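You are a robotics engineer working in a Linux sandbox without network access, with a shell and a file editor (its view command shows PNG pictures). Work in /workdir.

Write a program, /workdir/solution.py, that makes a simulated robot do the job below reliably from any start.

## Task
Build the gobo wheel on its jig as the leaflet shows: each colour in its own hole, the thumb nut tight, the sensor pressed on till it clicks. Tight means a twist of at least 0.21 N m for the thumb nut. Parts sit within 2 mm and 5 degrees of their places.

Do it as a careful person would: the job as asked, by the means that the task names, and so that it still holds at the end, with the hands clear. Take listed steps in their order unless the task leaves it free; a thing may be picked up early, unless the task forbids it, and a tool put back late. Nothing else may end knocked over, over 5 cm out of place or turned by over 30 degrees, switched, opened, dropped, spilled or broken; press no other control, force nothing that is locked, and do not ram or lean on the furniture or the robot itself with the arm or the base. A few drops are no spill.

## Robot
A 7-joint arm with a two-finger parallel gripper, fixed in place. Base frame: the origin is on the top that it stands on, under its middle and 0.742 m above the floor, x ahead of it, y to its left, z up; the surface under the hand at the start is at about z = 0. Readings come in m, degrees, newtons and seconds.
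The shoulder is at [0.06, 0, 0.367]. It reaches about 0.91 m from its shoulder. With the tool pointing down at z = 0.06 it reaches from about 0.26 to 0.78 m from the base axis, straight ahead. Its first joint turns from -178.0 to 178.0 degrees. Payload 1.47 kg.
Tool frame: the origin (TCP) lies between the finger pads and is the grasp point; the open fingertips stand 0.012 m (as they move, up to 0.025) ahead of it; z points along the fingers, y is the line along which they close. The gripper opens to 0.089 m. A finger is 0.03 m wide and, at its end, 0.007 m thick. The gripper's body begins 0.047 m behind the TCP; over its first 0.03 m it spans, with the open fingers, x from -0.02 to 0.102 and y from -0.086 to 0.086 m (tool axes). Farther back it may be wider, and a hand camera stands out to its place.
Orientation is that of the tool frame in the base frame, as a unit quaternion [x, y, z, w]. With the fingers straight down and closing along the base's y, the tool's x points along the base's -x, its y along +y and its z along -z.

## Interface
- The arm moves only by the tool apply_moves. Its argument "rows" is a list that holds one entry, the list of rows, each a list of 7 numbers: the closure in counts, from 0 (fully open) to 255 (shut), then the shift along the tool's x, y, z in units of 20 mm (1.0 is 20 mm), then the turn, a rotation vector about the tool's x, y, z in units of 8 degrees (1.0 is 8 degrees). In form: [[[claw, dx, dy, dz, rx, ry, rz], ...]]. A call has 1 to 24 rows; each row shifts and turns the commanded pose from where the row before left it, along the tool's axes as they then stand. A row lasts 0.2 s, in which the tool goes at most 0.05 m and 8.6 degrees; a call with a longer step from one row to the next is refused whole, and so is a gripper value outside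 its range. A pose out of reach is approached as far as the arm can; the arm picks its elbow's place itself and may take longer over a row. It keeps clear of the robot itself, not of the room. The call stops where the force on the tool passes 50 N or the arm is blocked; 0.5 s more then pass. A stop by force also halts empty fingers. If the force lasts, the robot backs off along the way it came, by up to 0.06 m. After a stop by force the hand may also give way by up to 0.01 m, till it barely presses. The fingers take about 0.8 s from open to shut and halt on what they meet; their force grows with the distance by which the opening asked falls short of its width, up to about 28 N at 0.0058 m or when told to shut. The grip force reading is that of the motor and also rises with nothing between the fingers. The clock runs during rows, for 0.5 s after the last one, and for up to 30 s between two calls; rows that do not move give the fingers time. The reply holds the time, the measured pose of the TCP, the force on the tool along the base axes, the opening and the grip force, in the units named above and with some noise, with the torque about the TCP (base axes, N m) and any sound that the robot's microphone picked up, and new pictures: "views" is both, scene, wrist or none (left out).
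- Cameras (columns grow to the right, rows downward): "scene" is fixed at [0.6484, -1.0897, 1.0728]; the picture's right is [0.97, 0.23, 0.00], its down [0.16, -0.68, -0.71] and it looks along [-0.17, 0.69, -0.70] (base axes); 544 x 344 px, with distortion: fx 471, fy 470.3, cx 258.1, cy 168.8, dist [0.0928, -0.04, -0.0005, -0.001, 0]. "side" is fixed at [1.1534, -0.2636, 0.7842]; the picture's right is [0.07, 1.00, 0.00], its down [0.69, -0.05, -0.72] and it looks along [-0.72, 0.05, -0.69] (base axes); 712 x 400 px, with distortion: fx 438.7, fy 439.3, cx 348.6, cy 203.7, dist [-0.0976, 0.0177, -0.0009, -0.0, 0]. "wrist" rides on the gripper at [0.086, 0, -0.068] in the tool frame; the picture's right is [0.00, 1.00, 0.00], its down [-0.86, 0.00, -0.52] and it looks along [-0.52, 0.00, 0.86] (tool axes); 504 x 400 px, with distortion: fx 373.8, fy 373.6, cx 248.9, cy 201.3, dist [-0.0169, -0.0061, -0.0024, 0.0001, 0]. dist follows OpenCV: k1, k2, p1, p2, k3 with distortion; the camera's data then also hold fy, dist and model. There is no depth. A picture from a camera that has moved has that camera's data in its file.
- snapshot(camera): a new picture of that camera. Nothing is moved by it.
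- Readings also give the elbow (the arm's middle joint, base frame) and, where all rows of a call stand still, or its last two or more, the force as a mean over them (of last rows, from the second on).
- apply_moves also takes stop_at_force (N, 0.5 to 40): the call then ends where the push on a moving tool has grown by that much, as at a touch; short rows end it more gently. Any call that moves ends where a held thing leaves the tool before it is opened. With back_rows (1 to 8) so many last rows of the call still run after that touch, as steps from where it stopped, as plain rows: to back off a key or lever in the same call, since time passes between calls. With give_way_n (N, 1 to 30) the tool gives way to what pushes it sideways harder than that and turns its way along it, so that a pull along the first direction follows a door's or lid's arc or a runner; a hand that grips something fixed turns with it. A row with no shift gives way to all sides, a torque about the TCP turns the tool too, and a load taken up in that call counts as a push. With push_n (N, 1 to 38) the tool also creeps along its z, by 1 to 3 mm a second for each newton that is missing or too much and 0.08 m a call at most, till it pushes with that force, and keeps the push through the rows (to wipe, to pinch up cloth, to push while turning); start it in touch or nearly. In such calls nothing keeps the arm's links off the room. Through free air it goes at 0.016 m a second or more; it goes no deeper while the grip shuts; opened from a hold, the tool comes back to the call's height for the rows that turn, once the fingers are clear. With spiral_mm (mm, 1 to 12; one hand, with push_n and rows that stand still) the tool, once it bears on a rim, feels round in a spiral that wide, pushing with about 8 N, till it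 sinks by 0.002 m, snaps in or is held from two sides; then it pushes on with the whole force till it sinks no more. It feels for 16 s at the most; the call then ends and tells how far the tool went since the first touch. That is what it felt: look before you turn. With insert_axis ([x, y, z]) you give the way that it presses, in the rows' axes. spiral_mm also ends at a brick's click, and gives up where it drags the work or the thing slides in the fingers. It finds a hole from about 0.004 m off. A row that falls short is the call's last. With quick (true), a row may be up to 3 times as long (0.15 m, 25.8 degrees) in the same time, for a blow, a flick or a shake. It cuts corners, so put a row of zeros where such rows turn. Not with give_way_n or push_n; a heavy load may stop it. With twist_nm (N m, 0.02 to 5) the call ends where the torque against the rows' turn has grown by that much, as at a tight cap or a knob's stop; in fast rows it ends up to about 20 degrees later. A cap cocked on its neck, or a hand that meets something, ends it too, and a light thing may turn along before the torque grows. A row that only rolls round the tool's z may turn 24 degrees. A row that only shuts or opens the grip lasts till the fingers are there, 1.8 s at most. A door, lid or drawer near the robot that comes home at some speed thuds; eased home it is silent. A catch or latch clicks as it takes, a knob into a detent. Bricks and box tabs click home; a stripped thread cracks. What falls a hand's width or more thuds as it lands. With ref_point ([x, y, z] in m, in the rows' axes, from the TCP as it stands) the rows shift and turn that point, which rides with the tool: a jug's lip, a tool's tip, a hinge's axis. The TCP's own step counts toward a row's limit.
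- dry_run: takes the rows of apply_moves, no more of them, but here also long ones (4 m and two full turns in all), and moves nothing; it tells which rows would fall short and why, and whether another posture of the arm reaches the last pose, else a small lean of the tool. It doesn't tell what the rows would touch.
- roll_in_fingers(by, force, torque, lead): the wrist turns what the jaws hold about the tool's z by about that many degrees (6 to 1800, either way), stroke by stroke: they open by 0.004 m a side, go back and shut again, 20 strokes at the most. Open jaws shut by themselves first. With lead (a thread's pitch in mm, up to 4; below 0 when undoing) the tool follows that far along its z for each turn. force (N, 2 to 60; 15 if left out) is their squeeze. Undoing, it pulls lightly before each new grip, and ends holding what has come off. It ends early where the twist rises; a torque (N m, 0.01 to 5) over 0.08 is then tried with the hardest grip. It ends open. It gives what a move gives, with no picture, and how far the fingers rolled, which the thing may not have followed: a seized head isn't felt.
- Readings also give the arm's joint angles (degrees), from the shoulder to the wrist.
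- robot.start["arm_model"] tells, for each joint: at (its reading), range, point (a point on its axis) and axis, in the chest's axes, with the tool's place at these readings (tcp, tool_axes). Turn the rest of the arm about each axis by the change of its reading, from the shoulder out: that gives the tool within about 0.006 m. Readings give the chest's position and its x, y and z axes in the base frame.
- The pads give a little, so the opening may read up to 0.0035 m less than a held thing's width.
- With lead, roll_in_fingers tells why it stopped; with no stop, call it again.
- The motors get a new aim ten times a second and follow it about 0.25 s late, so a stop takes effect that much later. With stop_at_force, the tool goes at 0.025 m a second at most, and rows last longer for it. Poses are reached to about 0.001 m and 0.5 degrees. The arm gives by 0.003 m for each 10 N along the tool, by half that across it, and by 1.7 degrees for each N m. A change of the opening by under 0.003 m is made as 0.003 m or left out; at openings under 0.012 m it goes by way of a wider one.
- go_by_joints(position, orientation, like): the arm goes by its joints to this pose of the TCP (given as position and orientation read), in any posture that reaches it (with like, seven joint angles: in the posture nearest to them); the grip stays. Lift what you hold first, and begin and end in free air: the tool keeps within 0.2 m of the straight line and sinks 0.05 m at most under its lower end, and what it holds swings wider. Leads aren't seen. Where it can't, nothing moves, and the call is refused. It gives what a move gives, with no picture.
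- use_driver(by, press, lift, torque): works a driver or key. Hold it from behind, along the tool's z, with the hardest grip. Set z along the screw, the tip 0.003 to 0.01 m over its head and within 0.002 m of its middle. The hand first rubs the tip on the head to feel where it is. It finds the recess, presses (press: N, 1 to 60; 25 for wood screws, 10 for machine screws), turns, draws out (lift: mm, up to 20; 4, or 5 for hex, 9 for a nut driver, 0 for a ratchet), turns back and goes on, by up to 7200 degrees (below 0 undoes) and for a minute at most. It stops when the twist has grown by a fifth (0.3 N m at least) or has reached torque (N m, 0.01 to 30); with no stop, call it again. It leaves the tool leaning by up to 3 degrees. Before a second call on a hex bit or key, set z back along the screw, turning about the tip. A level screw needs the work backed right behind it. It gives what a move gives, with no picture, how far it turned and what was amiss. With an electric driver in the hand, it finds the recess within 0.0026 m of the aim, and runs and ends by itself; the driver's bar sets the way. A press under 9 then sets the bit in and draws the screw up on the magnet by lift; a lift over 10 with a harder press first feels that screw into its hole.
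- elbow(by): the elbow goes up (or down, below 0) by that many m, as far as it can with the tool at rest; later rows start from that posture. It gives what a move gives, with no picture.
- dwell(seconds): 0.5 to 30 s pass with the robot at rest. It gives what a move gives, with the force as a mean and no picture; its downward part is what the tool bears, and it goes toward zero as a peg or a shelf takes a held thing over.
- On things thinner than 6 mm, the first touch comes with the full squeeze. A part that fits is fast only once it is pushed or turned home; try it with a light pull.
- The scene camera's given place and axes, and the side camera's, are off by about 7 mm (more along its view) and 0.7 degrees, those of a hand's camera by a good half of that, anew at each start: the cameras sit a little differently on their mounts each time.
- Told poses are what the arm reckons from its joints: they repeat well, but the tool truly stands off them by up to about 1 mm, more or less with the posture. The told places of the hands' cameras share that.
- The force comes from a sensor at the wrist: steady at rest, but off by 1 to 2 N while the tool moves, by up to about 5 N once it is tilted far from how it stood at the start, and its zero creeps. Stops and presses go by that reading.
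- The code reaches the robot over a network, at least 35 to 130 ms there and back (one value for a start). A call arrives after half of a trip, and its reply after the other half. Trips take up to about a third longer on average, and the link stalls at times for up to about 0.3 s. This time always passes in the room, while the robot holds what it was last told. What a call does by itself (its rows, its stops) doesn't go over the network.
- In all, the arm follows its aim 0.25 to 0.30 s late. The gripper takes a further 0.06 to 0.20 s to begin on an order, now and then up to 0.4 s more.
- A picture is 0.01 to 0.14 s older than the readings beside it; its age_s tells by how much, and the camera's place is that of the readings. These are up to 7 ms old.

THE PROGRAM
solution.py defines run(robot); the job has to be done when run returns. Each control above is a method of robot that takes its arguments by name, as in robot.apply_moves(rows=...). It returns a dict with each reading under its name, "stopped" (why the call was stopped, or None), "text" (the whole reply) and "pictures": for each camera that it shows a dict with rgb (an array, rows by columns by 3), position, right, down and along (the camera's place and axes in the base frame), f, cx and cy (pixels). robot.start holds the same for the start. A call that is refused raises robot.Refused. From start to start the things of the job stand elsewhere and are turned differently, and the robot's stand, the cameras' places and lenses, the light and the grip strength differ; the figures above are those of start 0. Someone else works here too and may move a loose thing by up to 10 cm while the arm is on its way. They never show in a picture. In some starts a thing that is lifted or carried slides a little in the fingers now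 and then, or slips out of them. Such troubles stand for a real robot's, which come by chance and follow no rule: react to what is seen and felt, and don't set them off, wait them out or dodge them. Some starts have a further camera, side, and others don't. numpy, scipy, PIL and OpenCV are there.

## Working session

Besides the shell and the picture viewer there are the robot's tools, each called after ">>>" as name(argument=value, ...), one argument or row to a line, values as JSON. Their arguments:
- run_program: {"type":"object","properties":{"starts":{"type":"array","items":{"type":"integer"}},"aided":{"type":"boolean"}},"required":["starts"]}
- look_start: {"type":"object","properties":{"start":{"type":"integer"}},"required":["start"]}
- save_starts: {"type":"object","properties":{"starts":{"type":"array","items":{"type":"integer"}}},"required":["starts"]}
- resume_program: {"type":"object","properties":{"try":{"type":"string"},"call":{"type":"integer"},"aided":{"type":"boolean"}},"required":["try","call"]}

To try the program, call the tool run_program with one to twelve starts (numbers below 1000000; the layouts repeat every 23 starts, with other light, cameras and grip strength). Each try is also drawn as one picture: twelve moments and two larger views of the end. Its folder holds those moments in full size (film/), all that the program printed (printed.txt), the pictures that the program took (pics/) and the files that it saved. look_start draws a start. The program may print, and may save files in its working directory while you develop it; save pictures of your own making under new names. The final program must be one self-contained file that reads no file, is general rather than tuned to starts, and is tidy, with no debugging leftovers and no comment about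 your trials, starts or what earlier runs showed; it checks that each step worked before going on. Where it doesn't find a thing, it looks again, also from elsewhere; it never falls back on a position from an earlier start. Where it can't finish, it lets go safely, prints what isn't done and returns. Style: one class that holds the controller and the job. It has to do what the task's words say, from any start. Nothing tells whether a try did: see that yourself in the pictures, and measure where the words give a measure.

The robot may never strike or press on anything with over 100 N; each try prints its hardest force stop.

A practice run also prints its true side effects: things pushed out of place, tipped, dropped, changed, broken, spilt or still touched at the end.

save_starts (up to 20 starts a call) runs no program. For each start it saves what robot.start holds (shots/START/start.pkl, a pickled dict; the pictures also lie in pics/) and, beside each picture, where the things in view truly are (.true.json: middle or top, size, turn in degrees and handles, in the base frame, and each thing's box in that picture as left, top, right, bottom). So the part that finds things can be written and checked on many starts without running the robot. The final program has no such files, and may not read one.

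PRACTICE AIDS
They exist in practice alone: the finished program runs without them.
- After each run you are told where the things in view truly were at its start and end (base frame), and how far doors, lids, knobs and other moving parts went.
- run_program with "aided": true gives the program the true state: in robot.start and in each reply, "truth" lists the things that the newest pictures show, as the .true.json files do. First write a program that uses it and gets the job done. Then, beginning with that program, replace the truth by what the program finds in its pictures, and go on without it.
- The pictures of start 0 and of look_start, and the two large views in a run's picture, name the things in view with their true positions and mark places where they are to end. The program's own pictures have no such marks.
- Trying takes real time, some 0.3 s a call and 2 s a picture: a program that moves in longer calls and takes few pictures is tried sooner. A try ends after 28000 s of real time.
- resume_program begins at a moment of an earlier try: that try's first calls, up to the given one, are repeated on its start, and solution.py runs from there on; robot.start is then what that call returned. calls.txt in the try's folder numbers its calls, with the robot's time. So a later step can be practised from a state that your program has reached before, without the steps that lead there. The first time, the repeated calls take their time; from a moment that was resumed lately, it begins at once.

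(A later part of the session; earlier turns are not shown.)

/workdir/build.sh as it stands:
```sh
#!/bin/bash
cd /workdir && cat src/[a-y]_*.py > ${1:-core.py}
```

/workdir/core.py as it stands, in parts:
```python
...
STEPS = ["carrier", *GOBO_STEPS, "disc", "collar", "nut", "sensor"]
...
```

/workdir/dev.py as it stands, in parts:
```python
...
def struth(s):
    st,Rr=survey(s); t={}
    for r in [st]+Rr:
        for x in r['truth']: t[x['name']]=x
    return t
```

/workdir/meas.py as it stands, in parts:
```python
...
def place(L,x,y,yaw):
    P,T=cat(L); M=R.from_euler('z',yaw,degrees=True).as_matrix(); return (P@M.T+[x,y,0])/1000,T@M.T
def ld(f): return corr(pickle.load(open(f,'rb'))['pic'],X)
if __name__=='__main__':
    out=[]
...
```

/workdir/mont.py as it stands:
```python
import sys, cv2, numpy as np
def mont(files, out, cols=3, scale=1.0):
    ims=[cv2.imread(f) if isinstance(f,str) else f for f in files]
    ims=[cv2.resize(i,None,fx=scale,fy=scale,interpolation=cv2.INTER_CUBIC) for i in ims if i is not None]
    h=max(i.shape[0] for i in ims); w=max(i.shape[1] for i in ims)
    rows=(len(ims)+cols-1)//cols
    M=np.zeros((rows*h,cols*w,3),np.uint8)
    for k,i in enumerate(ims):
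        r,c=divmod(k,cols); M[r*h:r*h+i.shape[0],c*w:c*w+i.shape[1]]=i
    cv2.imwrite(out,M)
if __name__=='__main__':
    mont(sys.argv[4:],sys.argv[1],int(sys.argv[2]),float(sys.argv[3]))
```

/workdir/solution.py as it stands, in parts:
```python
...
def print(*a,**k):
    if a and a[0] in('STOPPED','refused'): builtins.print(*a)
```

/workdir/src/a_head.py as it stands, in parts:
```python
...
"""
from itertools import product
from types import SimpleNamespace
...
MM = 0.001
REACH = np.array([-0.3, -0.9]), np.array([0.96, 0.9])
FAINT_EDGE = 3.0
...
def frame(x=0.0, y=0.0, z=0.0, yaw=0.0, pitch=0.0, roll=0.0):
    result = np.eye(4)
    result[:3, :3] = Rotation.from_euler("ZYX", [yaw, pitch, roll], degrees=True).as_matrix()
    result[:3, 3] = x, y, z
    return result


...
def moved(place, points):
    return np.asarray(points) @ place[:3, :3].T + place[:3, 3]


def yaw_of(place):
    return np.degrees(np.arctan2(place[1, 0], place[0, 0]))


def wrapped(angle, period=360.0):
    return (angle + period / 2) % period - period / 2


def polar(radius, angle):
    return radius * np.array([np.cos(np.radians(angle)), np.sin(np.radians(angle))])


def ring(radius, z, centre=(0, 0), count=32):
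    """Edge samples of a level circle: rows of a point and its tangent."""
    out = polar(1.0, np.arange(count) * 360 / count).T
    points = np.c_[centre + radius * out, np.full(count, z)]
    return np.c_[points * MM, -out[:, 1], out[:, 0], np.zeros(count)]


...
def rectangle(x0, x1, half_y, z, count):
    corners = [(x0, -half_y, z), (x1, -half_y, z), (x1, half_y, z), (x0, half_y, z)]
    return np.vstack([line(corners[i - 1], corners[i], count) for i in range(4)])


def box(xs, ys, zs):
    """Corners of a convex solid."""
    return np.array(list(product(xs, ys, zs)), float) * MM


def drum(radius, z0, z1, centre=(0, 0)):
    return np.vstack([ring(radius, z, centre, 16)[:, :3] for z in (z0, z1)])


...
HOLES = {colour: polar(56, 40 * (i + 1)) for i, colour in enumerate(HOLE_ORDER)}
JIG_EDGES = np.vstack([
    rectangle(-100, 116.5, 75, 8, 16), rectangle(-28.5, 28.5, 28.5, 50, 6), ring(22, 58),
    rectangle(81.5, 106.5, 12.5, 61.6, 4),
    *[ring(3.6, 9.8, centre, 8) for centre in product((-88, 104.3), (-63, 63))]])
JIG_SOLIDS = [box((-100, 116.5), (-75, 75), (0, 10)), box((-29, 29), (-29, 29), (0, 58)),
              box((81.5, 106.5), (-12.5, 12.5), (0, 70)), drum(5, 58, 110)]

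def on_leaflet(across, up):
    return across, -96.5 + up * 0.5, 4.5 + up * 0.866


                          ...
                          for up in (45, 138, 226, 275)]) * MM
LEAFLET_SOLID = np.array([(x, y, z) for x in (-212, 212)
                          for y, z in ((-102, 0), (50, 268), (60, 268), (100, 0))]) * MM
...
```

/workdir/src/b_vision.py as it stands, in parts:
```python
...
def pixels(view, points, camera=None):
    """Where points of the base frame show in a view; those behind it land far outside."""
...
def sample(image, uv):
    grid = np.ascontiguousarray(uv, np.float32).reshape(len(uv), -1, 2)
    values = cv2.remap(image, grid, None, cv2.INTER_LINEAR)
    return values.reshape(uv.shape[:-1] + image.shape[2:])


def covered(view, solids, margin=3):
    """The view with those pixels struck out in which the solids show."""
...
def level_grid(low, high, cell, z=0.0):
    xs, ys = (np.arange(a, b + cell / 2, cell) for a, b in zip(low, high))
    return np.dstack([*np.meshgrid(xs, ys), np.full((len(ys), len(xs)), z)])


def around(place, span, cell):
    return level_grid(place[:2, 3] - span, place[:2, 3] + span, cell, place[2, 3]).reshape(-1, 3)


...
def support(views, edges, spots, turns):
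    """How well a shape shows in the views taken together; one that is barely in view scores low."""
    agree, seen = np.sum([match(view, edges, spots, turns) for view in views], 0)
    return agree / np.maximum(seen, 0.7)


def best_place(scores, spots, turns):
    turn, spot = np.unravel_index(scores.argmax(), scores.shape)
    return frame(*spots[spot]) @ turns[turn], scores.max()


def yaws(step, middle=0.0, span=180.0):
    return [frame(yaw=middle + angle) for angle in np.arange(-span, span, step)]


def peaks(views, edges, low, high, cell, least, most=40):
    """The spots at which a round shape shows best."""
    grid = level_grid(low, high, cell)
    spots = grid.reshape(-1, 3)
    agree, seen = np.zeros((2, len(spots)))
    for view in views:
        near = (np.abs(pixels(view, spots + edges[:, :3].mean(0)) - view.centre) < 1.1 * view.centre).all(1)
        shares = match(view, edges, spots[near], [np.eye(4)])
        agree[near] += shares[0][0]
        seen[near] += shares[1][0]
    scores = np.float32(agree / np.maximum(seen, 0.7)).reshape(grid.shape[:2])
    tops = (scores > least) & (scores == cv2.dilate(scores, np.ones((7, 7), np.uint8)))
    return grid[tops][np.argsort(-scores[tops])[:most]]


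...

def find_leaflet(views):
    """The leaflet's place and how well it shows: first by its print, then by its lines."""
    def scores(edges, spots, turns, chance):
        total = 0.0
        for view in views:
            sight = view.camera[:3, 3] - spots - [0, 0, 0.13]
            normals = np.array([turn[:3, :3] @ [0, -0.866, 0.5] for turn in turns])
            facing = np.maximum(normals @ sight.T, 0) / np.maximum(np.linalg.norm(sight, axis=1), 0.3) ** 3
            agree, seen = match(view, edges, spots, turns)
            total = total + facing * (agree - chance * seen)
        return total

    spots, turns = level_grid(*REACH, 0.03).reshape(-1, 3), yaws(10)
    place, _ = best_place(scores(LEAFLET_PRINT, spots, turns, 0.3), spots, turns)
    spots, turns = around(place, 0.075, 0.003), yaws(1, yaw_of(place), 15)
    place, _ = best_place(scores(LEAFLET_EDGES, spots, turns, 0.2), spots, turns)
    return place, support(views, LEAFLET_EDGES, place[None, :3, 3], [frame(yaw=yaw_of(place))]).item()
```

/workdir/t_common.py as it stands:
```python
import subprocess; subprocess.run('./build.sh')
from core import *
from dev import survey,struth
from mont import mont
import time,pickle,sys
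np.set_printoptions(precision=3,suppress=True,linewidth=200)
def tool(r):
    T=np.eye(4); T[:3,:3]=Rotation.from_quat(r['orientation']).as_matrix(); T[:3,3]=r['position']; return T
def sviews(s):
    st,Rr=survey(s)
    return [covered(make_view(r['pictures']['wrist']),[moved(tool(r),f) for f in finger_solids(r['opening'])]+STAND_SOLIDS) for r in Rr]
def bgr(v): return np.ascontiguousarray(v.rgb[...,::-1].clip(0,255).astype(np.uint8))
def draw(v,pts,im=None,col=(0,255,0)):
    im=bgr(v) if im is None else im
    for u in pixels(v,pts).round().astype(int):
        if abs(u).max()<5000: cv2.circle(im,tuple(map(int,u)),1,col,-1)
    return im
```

```bash
cd /workdir && cat >> src/b_vision.py <<'E'


def nudge(change):
    """The frame of a small shift and turn (a rotation vector in radians)."""
    result = np.eye(4)
    result[:3, :3], result[:3, 3] = cv2.Rodrigues(change[3:])[0], change[:3]
    return result


def nearest_edges(view, uv, normals, reach):
    """The strongest edge near each pixel, across the given normal, and whether there is one."""
    steps = np.arange(-reach - 1, reach + 1.01, 0.25)
    profiles = sample(view.rgb, uv[:, None] + normals[:, None] * steps[:, None])
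    profiles = cv2.GaussianBlur(profiles, (9, 1), 2.5, borderType=cv2.BORDER_REPLICATE)
    contrast = np.linalg.norm(profiles[:, 8:] - profiles[:, :-8], axis=2)
    crest = (contrast[:, 1:-1] >= contrast[:, 2:]) & (contrast[:, 1:-1] > contrast[:, :-2])
    strength = contrast[:, 1:-1] * crest * np.exp(-(steps[5:-5] / reach) ** 2)
    found = uv + normals * steps[5:-5][strength.argmax(1), None]
    return found, (strength.max(1) > 2 * FAINT_EDGE) & (sample(view.usable, found)[:] > 0.99)


def fit(views, edges, place, doubt, mount_doubt=(0,) * 6, reaches=(5, 3, 2, 2)):
    """Lays a shape onto its edges in the views: its place, and the correction to the camera's mount.

    Each doubt holds the expected errors along and about the three own axes, in mm and degrees.
    """
    scale = np.r_[doubt, mount_doubt] * np.tile(np.repeat([MM, np.pi / 180], 3), 2)
    free = np.flatnonzero(scale)

    def project(change, shift=0.0):
        points = moved(place @ nudge(change[:6]), edges[:, :3] + shift * edges[:, 3:])
        return np.array([pixels(view, points, view.camera @ nudge(change[6:])) for view in views])

    change = np.zeros(12)
    for reach in reaches:
        uv = project(change)
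        along = project(change, 1e-4) - uv
        normals = along[..., ::-1] * [1, -1] / (np.linalg.norm(along, axis=2, keepdims=True) + 1e-12)
        found, valid = map(np.array, zip(*[nearest_edges(*each, reach) for each in zip(views, uv, normals)]))
        slopes = np.array([((project(change + 0.01 * scale * np.eye(12)[k]) - uv) * normals).sum(2)[valid] / 0.01
                           for k in free]).T
        gaps, now = ((found - uv) * normals).sum(2)[valid], change[free] / scale[free]
        step = np.zeros(len(free))
        for tolerance in (reach, reach / 2, 1.0, 0.6, 0.5, 0.5):
            weighted = slopes.T / (1 + ((gaps - slopes @ step) / tolerance) ** 2)
            step = np.linalg.solve(weighted @ slopes + np.eye(len(free)), weighted @ gaps - now)
        change[free] += step * scale[free]
    return place @ nudge(change[:6]), nudge(change[6:])


def shows(views, edges, place):
    turn = place.copy()
    turn[:3, 3] = 0
    return support(views, edges, place[None, :3, 3], [turn]).item()


def colour_at(view, points):
    uv = pixels(view, points)
    usable = sample(view.usable, uv) > 0.99
    return np.median(sample(view.rgb, uv)[usable], 0) if usable.any() else np.zeros(3)
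E
sed -i 's/    return place, support(views, LEAFLET_EDGES, place\[None, :3, 3\], \[frame(yaw=yaw_of(place))\]).item()/    return place, shows(views, LEAFLET_EDGES, place)/' src/b_vision.py
python3 - <<'E'
s=open('src/a_head.py').read()
s=s.replace('''def on_leaflet(''','''CARRIER_ROUND = np.vstack([ring(77.7, 4, count=64), ring(19.3, 16), ring(5.4, 16, count=12)])
CARRIER_EDGES = np.vstack([
    CARRIER_ROUND, ring(3.2, 16, (0, -14), 16), ring(10.6, 4, (56, 0)),
    *[ring(13.9, 4, centre, 20) for centre in HOLES.values()]])
DISC_ROUND = np.vstack([ring(43.3, 3, count=48), ring(15.5, 13, count=24), ring(5.3, 13, count=12)])
DISC_EDGES = np.vstack([DISC_ROUND, *[ring(7.6, 3, polar(28.85, 60 * i), 12) for i in range(6)]])
SENSOR_EDGES = np.vstack([rectangle(-9.75, 9.75, 11.75, 21, 8), rectangle(-22, -9.75, 4.3, 10, 4)])

# round: the edges that look alike at any yaw; probe: where the colour shows; period: of the yaw
SHAPES = {
    "carrier": SimpleNamespace(round=CARRIER_ROUND, edges=CARRIER_EDGES, probe=ring(33, 4), period=360),
    "disc": SimpleNamespace(round=DISC_ROUND, edges=DISC_EDGES, probe=ring(40, 3), period=60),
    "gobo": SimpleNamespace(round=np.vstack([ring(16, 18), ring(11.9, 18)]), probe=ring(14, 18), period=0),
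    "nut": SimpleNamespace(round=np.vstack([ring(14.6, 13), ring(5.25, 13, count=20)]), probe=ring(10, 13), period=0),
    "collar": SimpleNamespace(round=np.vstack([ring(10.7, 10), ring(5.2, 10, count=20)]), probe=ring(8, 10), period=0),
    "sensor": SimpleNamespace(round=ring(11, 21), edges=SENSOR_EDGES, probe=ring(6, 21), period=360),
}


def on_leaflet(''',1)
open('src/a_head.py','w').write(s)
E
cat >> t_common.py <<'E'
TN={'gobo carrier':'carrier','retaining disc':'disc','nylon collar':'collar','thumb nut':'nut','index sensor':'sensor'}
def ptruth(s):
    o={}
    for n,t in struth(s).items():
        k=TN.get(n,n.split()[0] if n.endswith('gobo') else None)
        if k:
            xy=np.array(t['centre'][:2])
            if k=='sensor': xy=xy+polar(.0062,t['yaw'])
            o[k]=(xy,t['yaw'])
    return o
def kind(n): return 'gobo' if n in HOLES else n
E
cat > t3.py <<'E'
from t_common import *
from multiprocessing import Pool
cv2.setNumThreads(1)
C=pickle.load(open('coarse.pkl','rb'))
def f(s):
    V=sviews(s); J,L=C[s]; t0=time.time()
    J,M=fit(V,JIG_EDGES,J,(3,3,0,0,0,1),(2.5,2.5,2.5,.4,.4,.4))
    for v in V: v.camera=v.camera@M
    paper=[]
    for v in V:
        P=moved(L,np.array([on_leaflet(a,u) for a in range(-190,191,10) for u in range(15,290,10)])*MM)
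        if (v.camera[:3,3]-P[0])@L[:3,:3]@[0,-.866,.5]>.05:
            uv=pixels(v,P); paper+=list(sample(v.rgb,uv)[sample(v.usable,uv)>.99])
    paper=np.array(paper); b=paper.sum(1); white=np.median(paper[b>np.percentile(b,60)],0)
    V=[covered(v,[moved(J,x) for x in JIG_SOLIDS]+[moved(L,LEAFLET_SOLID)],1) for v in V]
    T=ptruth(s); out=[]
    for i,v in enumerate(V):
        for k,sh in SHAPES.items():
            for p in peaks([v],sh.round,*REACH,.002,.25,25):
                pl,_=fit([v],sh.round,frame(*p),(2,2,0,0,0,0),reaches=(2,2))
                n=min(T,key=lambda n:np.linalg.norm(T[n][0]-pl[:2,3])); e=pl[:2,3]-T[n][0]
                out.append(dict(s=s,view=i,kind=k,xy=pl[:2,3],score=shows([v],sh.round,pl),col=colour_at(v,moved(pl,sh.probe[:,:3])),white=white,near=n,err=e))
    e=np.array([o['err'] for o in out if kind(o['near'])==o['kind']=='gobo' and np.linalg.norm(o['err'])<.008])*1000
    print(s,M[:3,3]*1000,white,len(out),'err',e.mean(0),e.std(0),round(time.time()-t0,1),flush=True); return out
with Pool(2) as p: res=sum(p.map(f,range(23),1),[])
pickle.dump(res,open('sight.pkl','wb'))
E
OMP_NUM_THREADS=1 timeout 570 python3 t3.py
```

```text
0 [-2.443  0.401  1.554] [225.219 222.428 207.104] 825 err [-0.986 -0.268] [1.22  0.758] 45.3
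1 [-1.808  2.603  2.06 ] [210.482 202.056 190.985] 898 err [-0.377  0.782] [0.812 0.825] 46.3
2 [-4.373 -1.323 12.853] [209.767 201.356 195.669] 818 err [-1.184 -1.984] [1.59  1.126] 38.3
3 [-0.237  2.732  4.994] [210.033 206.436 204.104] 777 err [-0.431  0.243] [1.258 1.465] 41.6
4 [0.444 0.581 4.291] [174.36  189.908 189.496] 682 err [-1.742  1.062] [1.389 2.074] 39.9
5 [-0.832 -0.792 -3.72 ] [253.995 253.041 240.859] 687 err [-1.392  0.568] [0.913 1.441] 41.4
6 [ 0.512  1.906 -6.856] [173.635 165.544 156.9  ] 745 err [-1.866  0.594] [1.016 1.104] 43.6
7 [-0.513  0.588  1.663] [166.814 158.842 148.652] 564 err [-2.118  1.564] [0.926 1.227] 40.4
8 [-0.804  1.825 -2.886] [222.547 217.035 206.008] 704 err [0.421 0.428] [0.526 0.517] 43.2
9 [-0.82   1.223 -0.   ] [186.226 183.661 173.493] 682 err [-0.296 -0.947] [1.065 1.216] 44.4
10 [-3.129 -0.154  2.518] [205.019 202.499 192.29 ] 748 err [-0.514  1.067] [0.567 1.035] 39.0
11 [ 0.345 -0.409 -2.159] [216.856 230.545 232.671] 620 err [-2.573  1.649] [1.385 1.744] 40.7
12 [-0.144  2.134  2.224] [219.823 207.169 190.512] 759 err [-1.788 -0.158] [0.793 1.17 ] 44.2
13 [-2.417  1.205  8.542] [226.609 233.422 229.658] 688 err [0.656 0.831] [1.078 1.032] 43.7
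14 [-0.494 -0.481  0.995] [212.84  201.074 188.381] 790 err [-2.335 -0.455] [0.871 1.094] 43.2
15 [1.988 1.566 6.223] [182.126 186.473 181.438] 728 err [-0.175  0.377] [1.401 1.201] 42.1
16 [-0.879 -1.549  3.716] [215.776 208.783 192.449] 631 err [-2.337 -0.398] [0.922 1.443] 36.4
17 [-2.411  1.632 -4.911] [234.644 225.322 217.184] 679 err [0.069 0.147] [0.679 0.96 ] 38.9
18 [-2.444  1.907 -1.222] [233.959 222.577 212.05 ] 740 err [-1.08  1.32] [1.34  0.818] 44.0
19 [-1.92   2.182 -1.725] [226.158 219.436 205.524] 656 err [-1.801  0.655] [0.814 0.841] 46.9
20 [-0.915  3.079  4.497] [225.902 222.14  201.469] 737 err [-0.985  0.701] [0.857 1.424] 39.1
21 [-1.304 -0.418 -1.151] [214.56  211.998 199.339] 672 err [0.363 1.107] [0.234 0.426] 39.5
22 [ 1.852  1.839 -2.976] [169.33  172.248 159.673] 558 err [0.411 0.997] [1.283 1.26 ] 43.7
```

```bash
cd /workdir && cat > t4.py <<'E'
from t_common import *
S=pickle.load(open('sight.pkl','rb'))
import colorsys
def hsv(o):
    c=o['col']/o['white']; h,s,v=colorsys.rgb_to_hsv(*c); return h*360,s,v
names=STEPS
im=np.full((900,1800,3),255,np.uint8)
COL=dict(red=(0,0,255),pink=(180,100,255),orange=(0,130,255),yellow=(0,210,210),green=(0,160,0),blue=(255,0,0),purple=(200,0,140),white=(128,128,128),nut=(30,80,120),collar=(0,0,0),sensor=(160,160,0),disc=(0,0,0),carrier=(200,200,200))
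for n in names:
    t=[o for o in S if o['near']==n and o['kind']==kind(n) and np.linalg.norm(o['err'])<.006]
    A=np.array([[o['score'],*hsv(o)] for o in t]); m=np.median(A[:,1]); A[:,1]=wrapped(A[:,1]-m)+m
    best=[max([o['score'] for o in t if o['s']==s]+[0]) for s in range(23)]
    print(n,len(t),'bestmin',np.sort(best)[:3].round(2),*[lab+str(np.percentile(A[:,k],[0,5,50,95,100]).round(2 if k!=1 else 0)) for k,lab in enumerate(['sc','h','s','v'])])
    for a in A:
        cv2.circle(im,(int(450+420*a[2]*np.cos(np.radians(a[1]))),int(450-420*a[2]*np.sin(np.radians(a[1])))),3,COL[n],-1)
        cv2.circle(im,(int(950+800*a[2]),int(880-550*a[3])),3,COL[n],-1)
for k in SHAPES:
    f=[o for o in S if o['kind']==k and np.linalg.norm(o['err'])>.02 and o['near'] not in('carrier','disc')]
    print(k,len(f),np.sort([o['score'] for o in f])[::-1][[0,1,2,5,10,30,100] if len(f)>100 else slice(0,5)].round(2))
cv2.imwrite('v/a.png',im)
E
python3 t4.py
```

```text
carrier 61 bestmin [0.8  0.81 0.84] sc[0.28 0.35 0.84 0.93 0.95] h[192. 209. 216. 256. 360.] s[0.   0.03 0.05 0.07 0.09] v[0.   0.62 1.02 1.22 1.27]
orange 67 bestmin [0.9  0.94 0.95] sc[0.34 0.74 0.95 0.97 0.98] h[-6. 19. 23. 29. 33.] s[0.07 0.32 0.63 0.75 0.79] v[0.64 0.81 1.09 1.23 1.29]
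green 56 bestmin [0.9  0.9  0.92] sc[0.29 0.74 0.93 0.95 0.96] h[124. 125. 127. 131. 136.] s[0.2  0.38 0.54 0.61 0.65] v[0.57 0.68 0.87 1.04 1.19]
white 67 bestmin [0.94 0.94 0.94] sc[0.27 0.6  0.96 0.97 0.98] h[205. 209. 220. 238. 374.] s[0.01 0.02 0.04 0.09 0.1 ] v[0.81 0.96 1.15 1.43 1.63]
red 64 bestmin [0.84 0.91 0.92] sc[0.31 0.68 0.95 0.97 0.97] h[-33.  -3.   1.   2.   3.] s[0.14 0.28 0.67 0.74 0.78] v[0.55 0.71 1.   1.16 1.2 ]
pink 69 bestmin [0.95 0.96 0.96] sc[0.44 0.65 0.97 0.98 0.99] h[307. 316. 329. 338. 340.] s[0.18 0.24 0.47 0.58 0.6 ] v[0.66 0.88 1.11 1.34 1.44]
blue 69 bestmin [0.91 0.92 0.92] sc[0.28 0.49 0.94 0.97 0.97] h[217. 219. 222. 225. 226.] s[0.23 0.35 0.7  0.77 0.8 ] v[0.34 0.72 1.03 1.24 1.3 ]
yellow 66 bestmin [0.95 0.96 0.96] sc[0.26 0.69 0.97 0.98 0.98] h[39. 48. 53. 61. 69.] s[0.15 0.29 0.6  0.76 0.79] v[0.47 0.75 1.09 1.32 1.36]
purple 65 bestmin [0.82 0.83 0.87] sc[0.34 0.49 0.91 0.96 0.97] h[258. 261. 266. 269. 270.] s[0.24 0.34 0.54 0.59 0.65] v[0.46 0.62 0.97 1.21 1.3 ]
disc 75 bestmin [0.73 0.74 0.75] sc[0.25 0.39 0.76 0.82 0.83] h[207. 214. 224. 237. 263.] s[0.04 0.05 0.07 0.1  0.12] v[0.22 0.25 0.35 0.41 0.46]
collar 70 bestmin [0.96 0.97 0.98] sc[0.48 0.74 0.98 0.98 0.98] h[ 20.  58. 197. 237. 327.] s[0.   0.   0.02 0.07 0.1 ] v[0.59 0.92 1.15 1.25 1.5 ]
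nut 66 bestmin [0.88 0.89 0.92] sc[0.26 0.6  0.93 0.98 0.98] h[ 23.  39.  45.  58. 222.] s[0.09 0.21 0.7  0.74 0.77] v[0.28 0.42 0.89 1.22 1.45]
sensor 68 bestmin [0.48 0.58 0.59] sc[0.29 0.41 0.6  0.69 0.71] h[183. 183. 185. 186. 187.] s[0.41 0.51 0.59 0.65 0.73] v[0.42 0.48 0.82 0.97 1.03]
carrier 29 [0.31 0.29 0.29 0.28 0.28]
disc 104 [0.46 0.45 0.44 0.38 0.35 0.31 0.23]
gobo 992 [0.61 0.6  0.58 0.55 0.53 0.48 0.38]
nut 495 [0.57 0.55 0.55 0.5  0.47 0.42 0.35]
collar 805 [0.91 0.9  0.88 0.82 0.54 0.47 0.4 ]
sensor 1952 [0.87 0.86 0.84 0.81 0.64 0.53 0.46]
```

View /workdir/v/a.png

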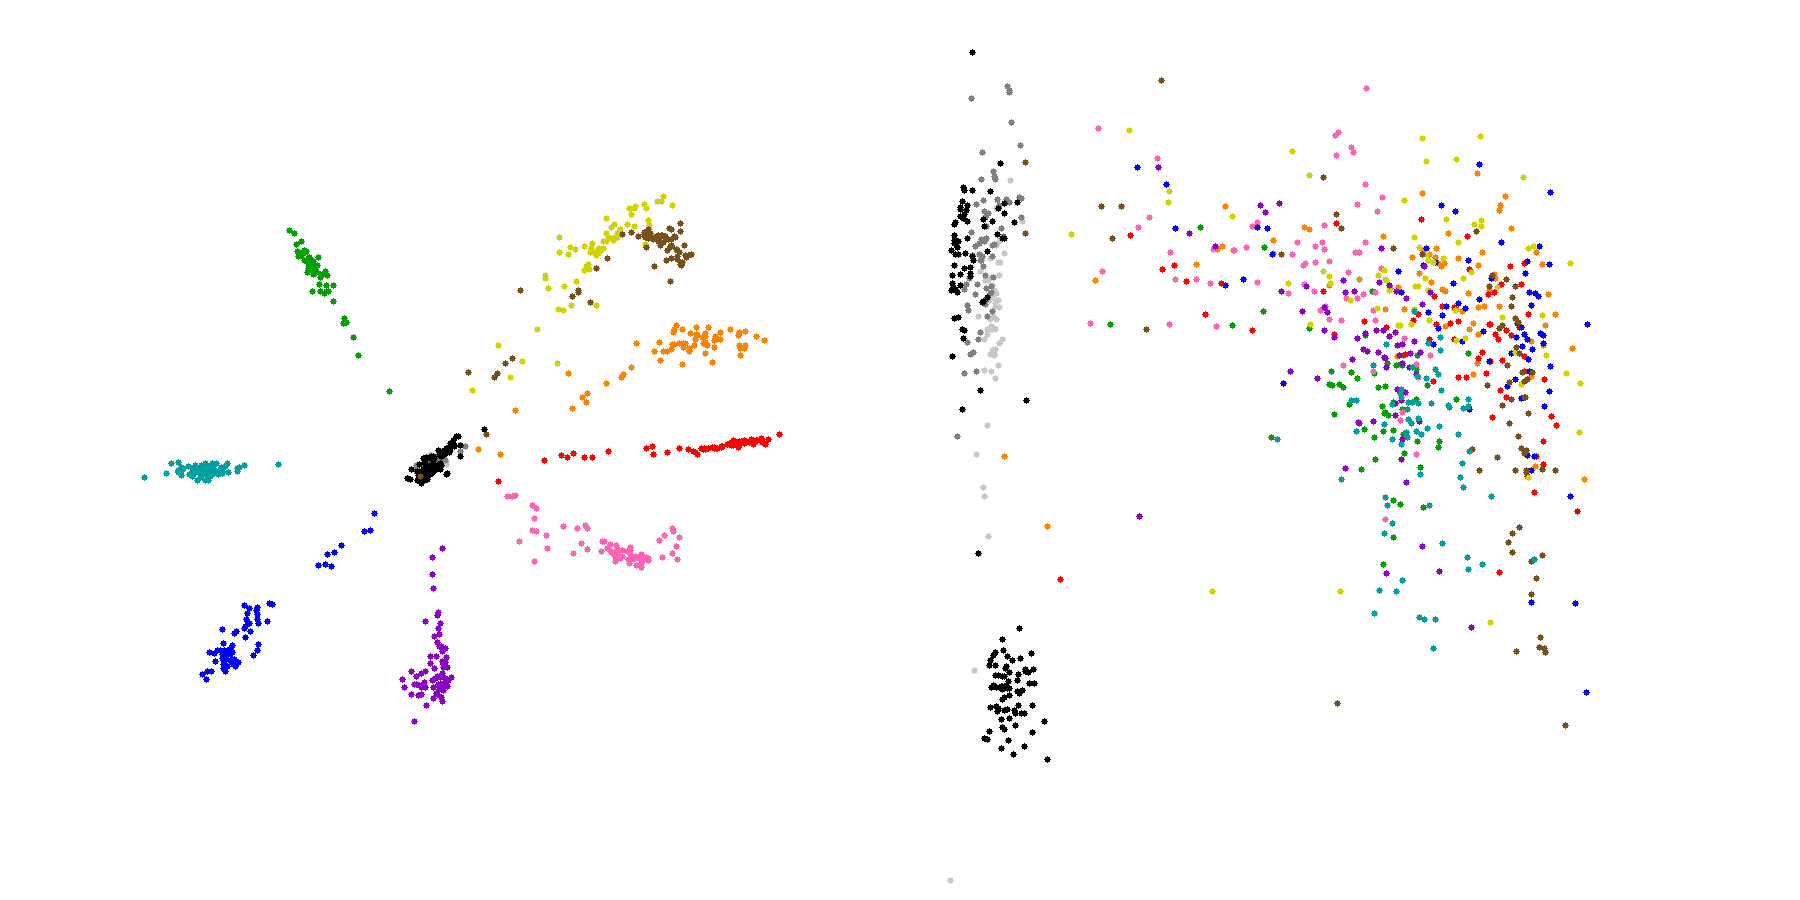

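```bash
cd /workdir && python3 - <<'E'
s=open('src/a_head.py').read()
i=s.index('# round: the edges'); j=s.index('def on_leaflet(')
s=s[:i]+'''

def part(edges, probe, solids, width, seat, hue=None, shade=(0.55, 9), outline=None, period=0):
    """What is known of a part.

    edges: those of its top; outline: those that look alike at any yaw; period: of its yaw, 0 if round;
    probe: where its colour shows; hue, or for a grey part its shade against white paper;
    width: between the jaws; seat: where its foot ends, in the frame of the jig.
    """
    return SimpleNamespace(edges=edges, outline=edges if outline is None else outline, period=period,
                           probe=probe[:, :3], hue=hue, shade=shade, solids=solids, width=width * MM,
                           seat=np.array(seat) * MM, radius=np.hypot(*np.vstack(solids)[:, :2].T).max(),
                           height=np.vstack(solids)[:, 2].max())


GOBO_EDGES = np.vstack([ring(16, 18), ring(11.9, 18)])
GOBO_HUES = dict(red=1, orange=23, yellow=53, green=127, blue=222, purple=266, pink=329, white=None)
PARTS = {
    **{colour: part(GOBO_EDGES, ring(14, 18), [drum(16, 0, 18)], 32, (*HOLES[colour], 56), hue)
       for colour, hue in GOBO_HUES.items()},
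    "carrier": part(CARRIER_EDGES, ring(33, 4), [drum(77.7, 0, 4), drum(19.3, 0, 16)], 38.6, (0, 0, 58),
                    shade=(0.4, 9), outline=CARRIER_ROUND, period=360),
    "disc": part(DISC_EDGES, ring(40, 3), [drum(43.3, 0, 3), drum(15.5, 0, 13)], 31, (0, 0, 74),
                 shade=(0, 0.8), outline=DISC_ROUND, period=60),
    "collar": part(np.vstack([ring(10.7, 10), ring(5.2, 10, count=20)]), ring(8, 10),
                   [drum(10.7, 0, 10)], 21.4, (0, 0, 87)),
    "nut": part(np.vstack([ring(14.6, 13), ring(5.25, 13, count=20)]), ring(10, 13),
                [drum(14.6, 0, 13)], 29.2, (0, 0, 97), hue=45),
    "sensor": part(SENSOR_EDGES, ring(6, 21),
                   [box((-9.75, 9.75), (-11.75, 11.75), (0, 21)), box((-22, 0), (-4.3, 4.3), (0, 10))],
                   23.5, (94, 0, 62), hue=185, outline=ring(11, 21), period=360),
}
SENSOR_NOSE = ring(2, 10, (-17.5, 0), 8)[:, :3]


'''+s[j:]
s=s.replace('''ring(10, 10)''','')
s=s.replace('from itertools import product','from colorsys import rgb_to_hsv\nfrom itertools import product')
open('src/a_head.py','w').write(s)

s=open('src/b_vision.py').read()
i=s.index('def peaks('); j=s.index('def find_leaflet(')
s=s[:i]+'''def peaks(view, edges, least, z=0.0):
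    """The spots at that height at which a round shape shows best in a view."""
    cell = 1.7 * (view.camera[2, 3] - z) / view.focal[0]
    middle = view.camera[:2, 3]
    grid = level_grid(np.maximum(middle - 320 * cell, REACH[0]), np.minimum(middle + 320 * cell, REACH[1]), cell, z)
    near = (np.abs(pixels(view, grid + edges[:, :3].mean(0)) - view.centre) < 1.05 * view.centre).all(2)
    scores = np.zeros(near.shape, np.float32)
    scores[near] = support([view], edges[::2], grid[near], [np.eye(4)])[0]
    tops = (scores > least) & (scores == cv2.dilate(scores, np.ones((7, 7), np.uint8)))
    return grid[tops][np.argsort(-scores[tops])[:30]]


def find_jig(views):
    """The jig's place and how well it shows, sought from round things as large as its flange."""
    spots = np.vstack([peaks(view, ring(22, 58, count=48), 0.3)[:8] for view in views])
    if not len(spots):
        return np.eye(4), 0.0
    place, _ = best_place(support(views, JIG_EDGES, spots, yaws(2)), spots, yaws(2))
    spots, turns = around(place, 0.004, 0.001), yaws(0.5, yaw_of(place), 3)
    return best_place(support(views, JIG_EDGES, spots, turns), spots, turns)


'''+s[j:]
s+='''

def paper_white(views, leaflet):
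    """The colour of the leaflet's bare paper, against which all colours are judged."""
    points = moved(leaflet, [on_leaflet(*spot) for spot in product(range(-190, 191, 10), range(15, 290, 10))]
                   * np.array(MM))
    found = []
    for view in views:
        if (view.camera[:3, 3] - points[0]) @ leaflet[:3, :3] @ LEAFLET_NORMAL > 0.05:
            uv = pixels(view, points)
            found.extend(sample(view.rgb, uv)[sample(view.usable, uv) > 0.99])
    found = np.array(found)
    return np.median(found[found.sum(1) > np.percentile(found.sum(1), 60)], 0)


def likeness(name, colour):
    """From 0 to 1, how well a white-balanced colour suits a part."""
    hue, saturation, value = rgb_to_hsv(*colour)
    if PARTS[name].hue is None:
        low, high = PARTS[name].shade
        return np.clip((0.24 - saturation) / 0.1, 0, 1) * (low <= value <= high)
    miss = wrapped(360 * hue - PARTS[name].hue)
    return np.exp(-(miss / 20) ** 4) * np.clip((saturation - 0.08) / 0.15, 0, 1)


def settle_on(views, name, place):
    """A part's exact place near a rough one, with its yaw if that matters, and how well it shows."""
    shape = PARTS[name]
    if name == "sensor":
        spots, turns = around(place, 0.004, 0.001), yaws(4)
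        scores = support(views, shape.edges, spots, turns)
        for row, turn in zip(scores, turns):
            there = frame(*spots[row.argmax()]) @ turn
            nose, top = (np.mean([colour_at(view, moved(there, points)).max() for view in views])
                         for points in (SENSOR_NOSE, shape.probe))
            row -= 0.3 * min(nose / (top + 1), 1)
        place, _ = best_place(scores, spots, turns)
    else:
        place, _ = fit(views, shape.outline, place, (2, 2, 0, 0, 0, 0), reaches=(3, 2))
        if shape.period:
            spots, turns = place[None, :3, 3], yaws(1, 0, shape.period / 2)
            place, _ = best_place(support(views, shape.edges, spots, turns), spots, turns)
    if shape.period:
        place, _ = fit(views, shape.edges, place, (1.5, 1.5, 0, 0, 0, 3), reaches=(2, 2))
    return place, shows(views, shape.edges, place)


def sightings(view, names, white, z=0.0):
    """Everything in a view that is shaped like one of the named parts."""
    found = []
    for kin in {id(PARTS[name].edges): name for name in names}.values():
        shape = PARTS[kin]
        for spot in peaks(view, shape.outline, 0.3 if kin == "sensor" else 0.45, z):
            colour = colour_at(view, spot + shape.probe) / white
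            if kin in HOLES or likeness(kin, colour) > 0.2 or kin == "nut":
                place, score = settle_on([view], kin, frame(*spot))
                if score > 0.5:
                    colour = colour_at(view, moved(place, shape.probe)) / white
                    found.append(SimpleNamespace(edges=shape.edges, place=place, score=score, colour=colour))
    return found


def identify(found, names, believed):
    """Shares the sighted things out among the named parts; a part's last known place counts for it."""
    things = []
    for sight in sorted(found, key=lambda each: -each.score):
        thing = next((each for each in things if apart(each[0].place, sight.place) < 0.012), None)
        things.append([sight]) if thing is None else thing.append(sight)
    merits, choices = np.zeros((len(names), len(things))), {}
    for (i, name), (k, thing) in product(enumerate(names), enumerate(things)):
        sights = [sight for sight in thing if sight.edges is PARTS[name].edges]
        if not sights or sights[0].score < thing[0].score - 0.15:
            continue
        colour = max((sight.colour for sight in sights if sight.score > sights[0].score - 0.15),
                     key=lambda each: rgb_to_hsv(*each)[1])
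        suits = likeness(name, colour)
        stayed = name in believed and apart(believed[name], sights[0].place) < 0.012
        if stayed and rgb_to_hsv(*colour)[1] < 0.25 and colour.max() > 0.9:
            suits = max(suits, 0.9)                     # glare washes a colour out
        if sights[0].score * suits > 0.55:
            merits[i, k] = sights[0].score * suits + 0.3 * stayed + 0.02 * min(len(sights), 3)
            choices[i, k] = sights[0]
    return {names[i]: choices[i, k] for i, k in zip(*linear_sum_assignment(-merits)) if (i, k) in choices}
'''
s=s.replace("[0, -0.866, 0.5]","LEAFLET_NORMAL")
open('src/b_vision.py','w').write(s)
s=open('src/a_head.py').read()
s=s.replace("LEAFLET_SOLID =","LEAFLET_NORMAL = np.array([0, -0.866, 0.5])\nLEAFLET_SOLID =").replace('''def wrapped(''','''def apart(first, second):
    return np.linalg.norm(first[:2, 3] - second[:2, 3])


def wrapped(''',1)
open('src/a_head.py','w').write(s)
E
cat > t3.py <<'E'
from t_common import *
from multiprocessing import Pool
cv2.setNumThreads(1)
C=pickle.load(open('coarse.pkl','rb'))
def prep(s):
    V=sviews(s); J,L=C[s]
    J,M=fit(V,JIG_EDGES,J,(3,3,0,0,0,1),(2,2,.5,.3,.3,.3))
    for v in V: v.camera=v.camera@M
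    return V,J,L,paper_white(V,L)
def f(s):
    V,J,L,white=prep(s); t0=time.time()
    J2,a=find_jig(V)
    V=[covered(v,[moved(J,x) for x in JIG_SOLIDS]+[moved(L,LEAFLET_SOLID)],1) for v in V]
    T=ptruth(s); F=[sightings(v,STEPS,white) for v in V]; t1=time.time()-t0
    def rep(I):
        bad=[]
        for n,x in I.items():
            e=np.linalg.norm(x.place[:2,3]-T[n][0])*1000; ey=wrapped(yaw_of(x.place)-T[n][1],PARTS[n].period) if PARTS[n].period else 0
            if e>6 or abs(ey)>5: bad.append((n,round(e),round(ey),round(x.score,2)))
        return bad
    I=identify(sum(F,[]),STEPS,{})
    print(s,round(apart(J,J2)*1000),round(a,2),'missing',[n for n in STEPS if n not in I],'bad',rep(I),'min',min((round(x.score,2),n) for n,x in I.items()),round(t1,1),'| single',[(i,b) for i,x in enumerate(F) if (b:=rep(identify(x,STEPS,{n:y.place for n,y in I.items()})))],flush=True)
if __name__=='__main__':
    with Pool(2) as p: p.map(f,range(23),1)
E
OMP_NUM_THREADS=1 timeout 570 python3 t3.py
```

```text
0 1 0.78 missing [] bad [] min (0.7, 'sensor') 20.4 | single [(0, [('white', 311, 0, 0.92)]), (3, [('white', 266, 0, 0.88)]), (4, [('white', 333, 0, 0.9)])]
1 0 0.79 missing [] bad [] min (0.68, 'sensor') 20.6 | single [(5, [('white', 501, 0, 0.73)]), (6, [('white', 562, 0, 0.72), ('collar', 369, 0, 0.59)])]
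3 1 0.76 missing [] bad [] min (0.75, 'sensor') 18.9 | single [(2, [('collar', 291, 0, 0.62)]), (4, [('purple', 7, 0, 0.56)]), (6, [('white', 238, 0, 0.68), ('collar', 346, 0, 0.65)]), (7, [('white', 159, 0, 0.69)])]
2 1 0.57 missing [] bad [('orange', 12, 0, 0.95), ('white', 703, 0, 0.95), ('red', 11, 0, 0.95), ('pink', 10, 0, 0.97), ('blue', 11, 0, 0.94), ('yellow', 9, 0, 0.97), ('purple', 12, 0, 0.88), ('collar', 8, 0, 0.98), ('nut', 8, 0, 0.98), ('sensor', 7, 0, 0.79)] min (0.72, 'disc') 19.9 | single [(1, [('green', 11, 0, 0.8), ('white', 684, 0, 0.82), ('red', 11, 0, 0.95), ('blue', 8, 0, 0.56), ('yellow', 9, 0, 0.97), ('nut', 8, 0, 0.98)]), (2, [('white', 687, 0, 0.9), ('red', 16, 0, 0.87), ('pink', 6, 0, 0.96), ('blue', 11, 0, 0.94), ('yellow', 13, 0, 0.94), ('disc', 8, -1, 0.72), ('collar', 6, 0, 0.97), ('nut', 12, 0, 0.97), ('sensor', 8, -1, 0.72)]), (3, [('white', 692, 0, 0.78), ('pink', 10, 0, 0.97), ('disc', 11, -1, 0.69), ('collar', 8, 0, 0.98), ('sensor', 13, -1, 0.74)]), (4, [('carrier', 7, 0, 0.87), ('white', 703, 0, 0.95), ('collar', 12, 0, 0.97)]), (7, [('sensor', 7, 0, 0.79)]), (8, [('orange', 12, 0, 0.95), ('white', 11, 0, 0.91), ('red', 7, 0, 0.95), ('purple', 12, 0, 0.88), ('nut', 7, 0, 0.97)])]
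4 0 0.69 missing [] bad [] min (0.65, 'sensor') 18.7 | single [(2, [('white', 766, 0, 0.91)]), (3, [('white', 755, 0, 0.94)]), (4, [('white', 818, 0, 0.92), ('collar', 118, 0, 0.67)])]
5 0 0.77 missing [] bad [] min (0.79, 'sensor') 19.2 | single [(8, [('white', 606, 0, 0.76), ('collar', 386, 0, 0.69)]), (9, [('white', 599, 0, 0.78)])]
7 0 0.78 missing [] bad [] min (0.65, 'sensor') 16.7 | single [(3, [('white', 582, 0, 0.7)]), (4, [('white', 592, 0, 0.69)]), (5, [('white', 580, 0, 0.6)])]
6 0 0.71 missing [] bad [('red', 6, 0, 0.96), ('pink', 7, 0, 0.97), ('blue', 8, 0, 0.96), ('yellow', 8, 0, 0.98), ('collar', 7, 0, 0.98), ('nut', 6, 0, 0.96), ('sensor', 5, 6, 0.67)] min (0.67, 'sensor') 19.3 | single [(0, [('red', 6, 0, 0.95), ('purple', 7, 0, 0.92)]), (1, [('white', 6, 0, 0.97), ('red', 6, 0, 0.96), ('pink', 7, 0, 0.97), ('yellow', 8, 0, 0.98), ('purple', 7, 0, 0.93), ('collar', 7, 0, 0.97)]), (2, [('red', 6, 0, 0.94), ('pink', 6, 0, 0.94), ('blue', 8, 0, 0.96), ('yellow', 8, 0, 0.98), ('collar', 6, 0, 0.97), ('sensor', 5, 6, 0.67)]), (3, [('pink', 7, 0, 0.83), ('blue', 8, 0, 0.96), ('collar', 7, 0, 0.98)]), (4, [('white', 419, 0, 0.77), ('disc', 7, 0, 0.71), ('collar', 459, 0, 0.66)]), (7, [('nut', 6, 0, 0.96)])]
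8 0 0.82 missing [] bad [] min (0.81, 'sensor') 17.2 | single [(3, [('white', 488, 0, 0.78)]), (4, [('white', 424, 0, 0.75), ('collar', 461, 0, 0.74)])]
9 0 0.8 missing [] bad [('sensor', 2, 178, 0.75)] min (0.75, 'sensor') 18.0 | single [(2, [('sensor', 2, 178, 0.75)]), (6, [('white', 523, 0, 0.75), ('collar', 360, 0, 0.76)]), (7, [('white', 562, 0, 0.65), ('collar', 408, 0, 0.6)]), (10, [('white', 618, 0, 0.55)])]
10 0 0.83 missing [] bad [] min (0.76, 'sensor') 19.5 | single [(0, [('white', 489, 0, 0.82)]), (1, [('white', 581, 0, 0.94)]), (2, [('white', 581, 0, 0.73)]), (3, [('white', 496, 0, 0.83)]), (4, [('white', 540, 0, 0.88)])]
11 0 0.8 missing [] bad [] min (0.77, 'sensor') 20.0 | single [(7, [('white', 386, 0, 0.84), ('collar', 282, 0, 0.71)])]
12 1 0.82 missing [] bad [('white', 525, 0, 0.95)] min (0.77, 'disc') 20.8 | single [(0, [('white', 531, 0, 0.92)]), (1, [('white', 525, 0, 0.95)]), (2, [('white', 524, 0, 0.86), ('collar', 302, 0, 0.59)]), (3, [('white', 534, 0, 0.92), ('collar', 304, 0, 0.69)]), (4, [('white', 545, 0, 0.78)])]
13 0 0.7 missing [] bad [] min (0.67, 'disc') 20.5 | single [(1, [('collar', 6, 0, 0.98)]), (8, [('white', 408, 0, 0.71)]), (9, [('white', 480, 0, 0.72), ('collar', 201, 0, 0.78)])]
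14 1 0.78 missing [] bad [] min (0.77, 'sensor') 21.4 | single [(2, [('white', 478, 0, 0.72)]), (3, [('white', 392, 0, 0.84), ('collar', 345, 0, 0.64)]), (4, [('white', 393, 0, 0.91)])]
15 0 0.72 missing [] bad [] min (0.72, 'sensor') 23.5 | single [(6, [('white', 612, 0, 0.67), ('collar', 380, 0, 0.76)]), (7, [('white', 614, 0, 0.68)])]
16 1 0.77 missing ['nut'] bad [] min (0.7, 'sensor') 21.9 | single [(6, [('white', 462, 0, 0.9)])]
17 0 0.79 missing [] bad [] min (0.72, 'sensor') 23.0 | single [(8, [('white', 594, 0, 0.7), ('collar', 272, 0, 0.62)]), (9, [('white', 599, 0, 0.72)])]
18 0 0.82 missing [] bad [] min (0.68, 'sensor') 20.5 | single [(3, [('white', 342, 0, 0.8)]), (4, [('white', 349, 0, 0.86), ('collar', 187, 0, 0.6)])]
19 1 0.83 missing [] bad [] min (0.8, 'sensor') 19.1 | single [(7, [('white', 565, 0, 0.72), ('collar', 401, 0, 0.63)]), (8, [('white', 529, 0, 0.7)])]
20 0 0.78 missing [] bad [] min (0.6, 'sensor') 19.0 | single [(6, [('white', 435, 0, 0.76), ('collar', 332, 0, 0.59)]), (7, [('white', 471, 0, 0.77)])]
21 1 0.79 missing [] bad [] min (0.67, 'sensor') 16.4 | single [(3, [('carrier', 1, -120, 0.85)]), (4, [('white', 549, 0, 0.83)])]
22 0 0.79 missing [] bad [] min (0.76, 'disc') 12.8 | single [(0, [('white', 610, 0, 0.61)]), (8, [('white', 547, 0, 0.73)])]
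```

```bash
cd /workdir && cat > t5.py <<'E'
from t3 import *
out=[]
for s,n in ((16,'nut'),(9,'sensor'),(20,'sensor'),(6,'sensor')):
    V,J,L,white=prep(s); T=ptruth(s)
    for i,v in enumerate(V):
        uv=pixels(v,np.r_[T[n][0],.012])
        if (uv>20).all() and (uv<[484,380]).all():
            pl,sc=settle_on([v],n,frame(*T[n][0])); print(s,n,i,round(sc,2),colour_at(v,moved(pl,PARTS[n].probe))/white,round(yaw_of(pl)),T[n][1])
            u=uv.astype(int)-20; im=cv2.resize(bgr(v)[u[1]:u[1]+40,u[0]:u[0]+40],None,fx=7,fy=7,interpolation=cv2.INTER_CUBIC)
            for q in ((pixels(v,moved(pl,PARTS[n].edges[:,:3]))-u+.5)*7).astype(int): cv2.circle(im,tuple(map(int,q)),1,(0,0,255),-1)
            out.append(im)
mont(out,'v/a.png',6,1)
E
python3 t5.py
```

```text
16 nut 6 0.98 [1.185 1.224 1.313] 0 -52.0
16 nut 7 0.74 [0.876 0.697 0.261] 0 -52.0
9 sensor 7 0.09 [0. 0. 0.] -88 47.0
9 sensor 8 0.71 [0.357 0.762 0.802] 47 47.0
20 sensor 1 0.05 [0. 0. 0.] 24 -86.0
20 sensor 2 0.6 [0.349 0.797 0.825] -87 -86.0
20 sensor 3 0.6 [0.337 0.789 0.812] -87 -86.0
20 sensor 4 0.05 [0. 0. 0.] -40 -86.0
6 sensor 1 0.0 [0. 0. 0.] -180 36.0
6 sensor 2 0.66 [0.36  0.821 0.884] 36 36.0
6 sensor 3 0.58 [0.441 0.978 1.051] 36 36.0
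6 sensor 4 0.0 [0. 0. 0.] -180 36.0
```

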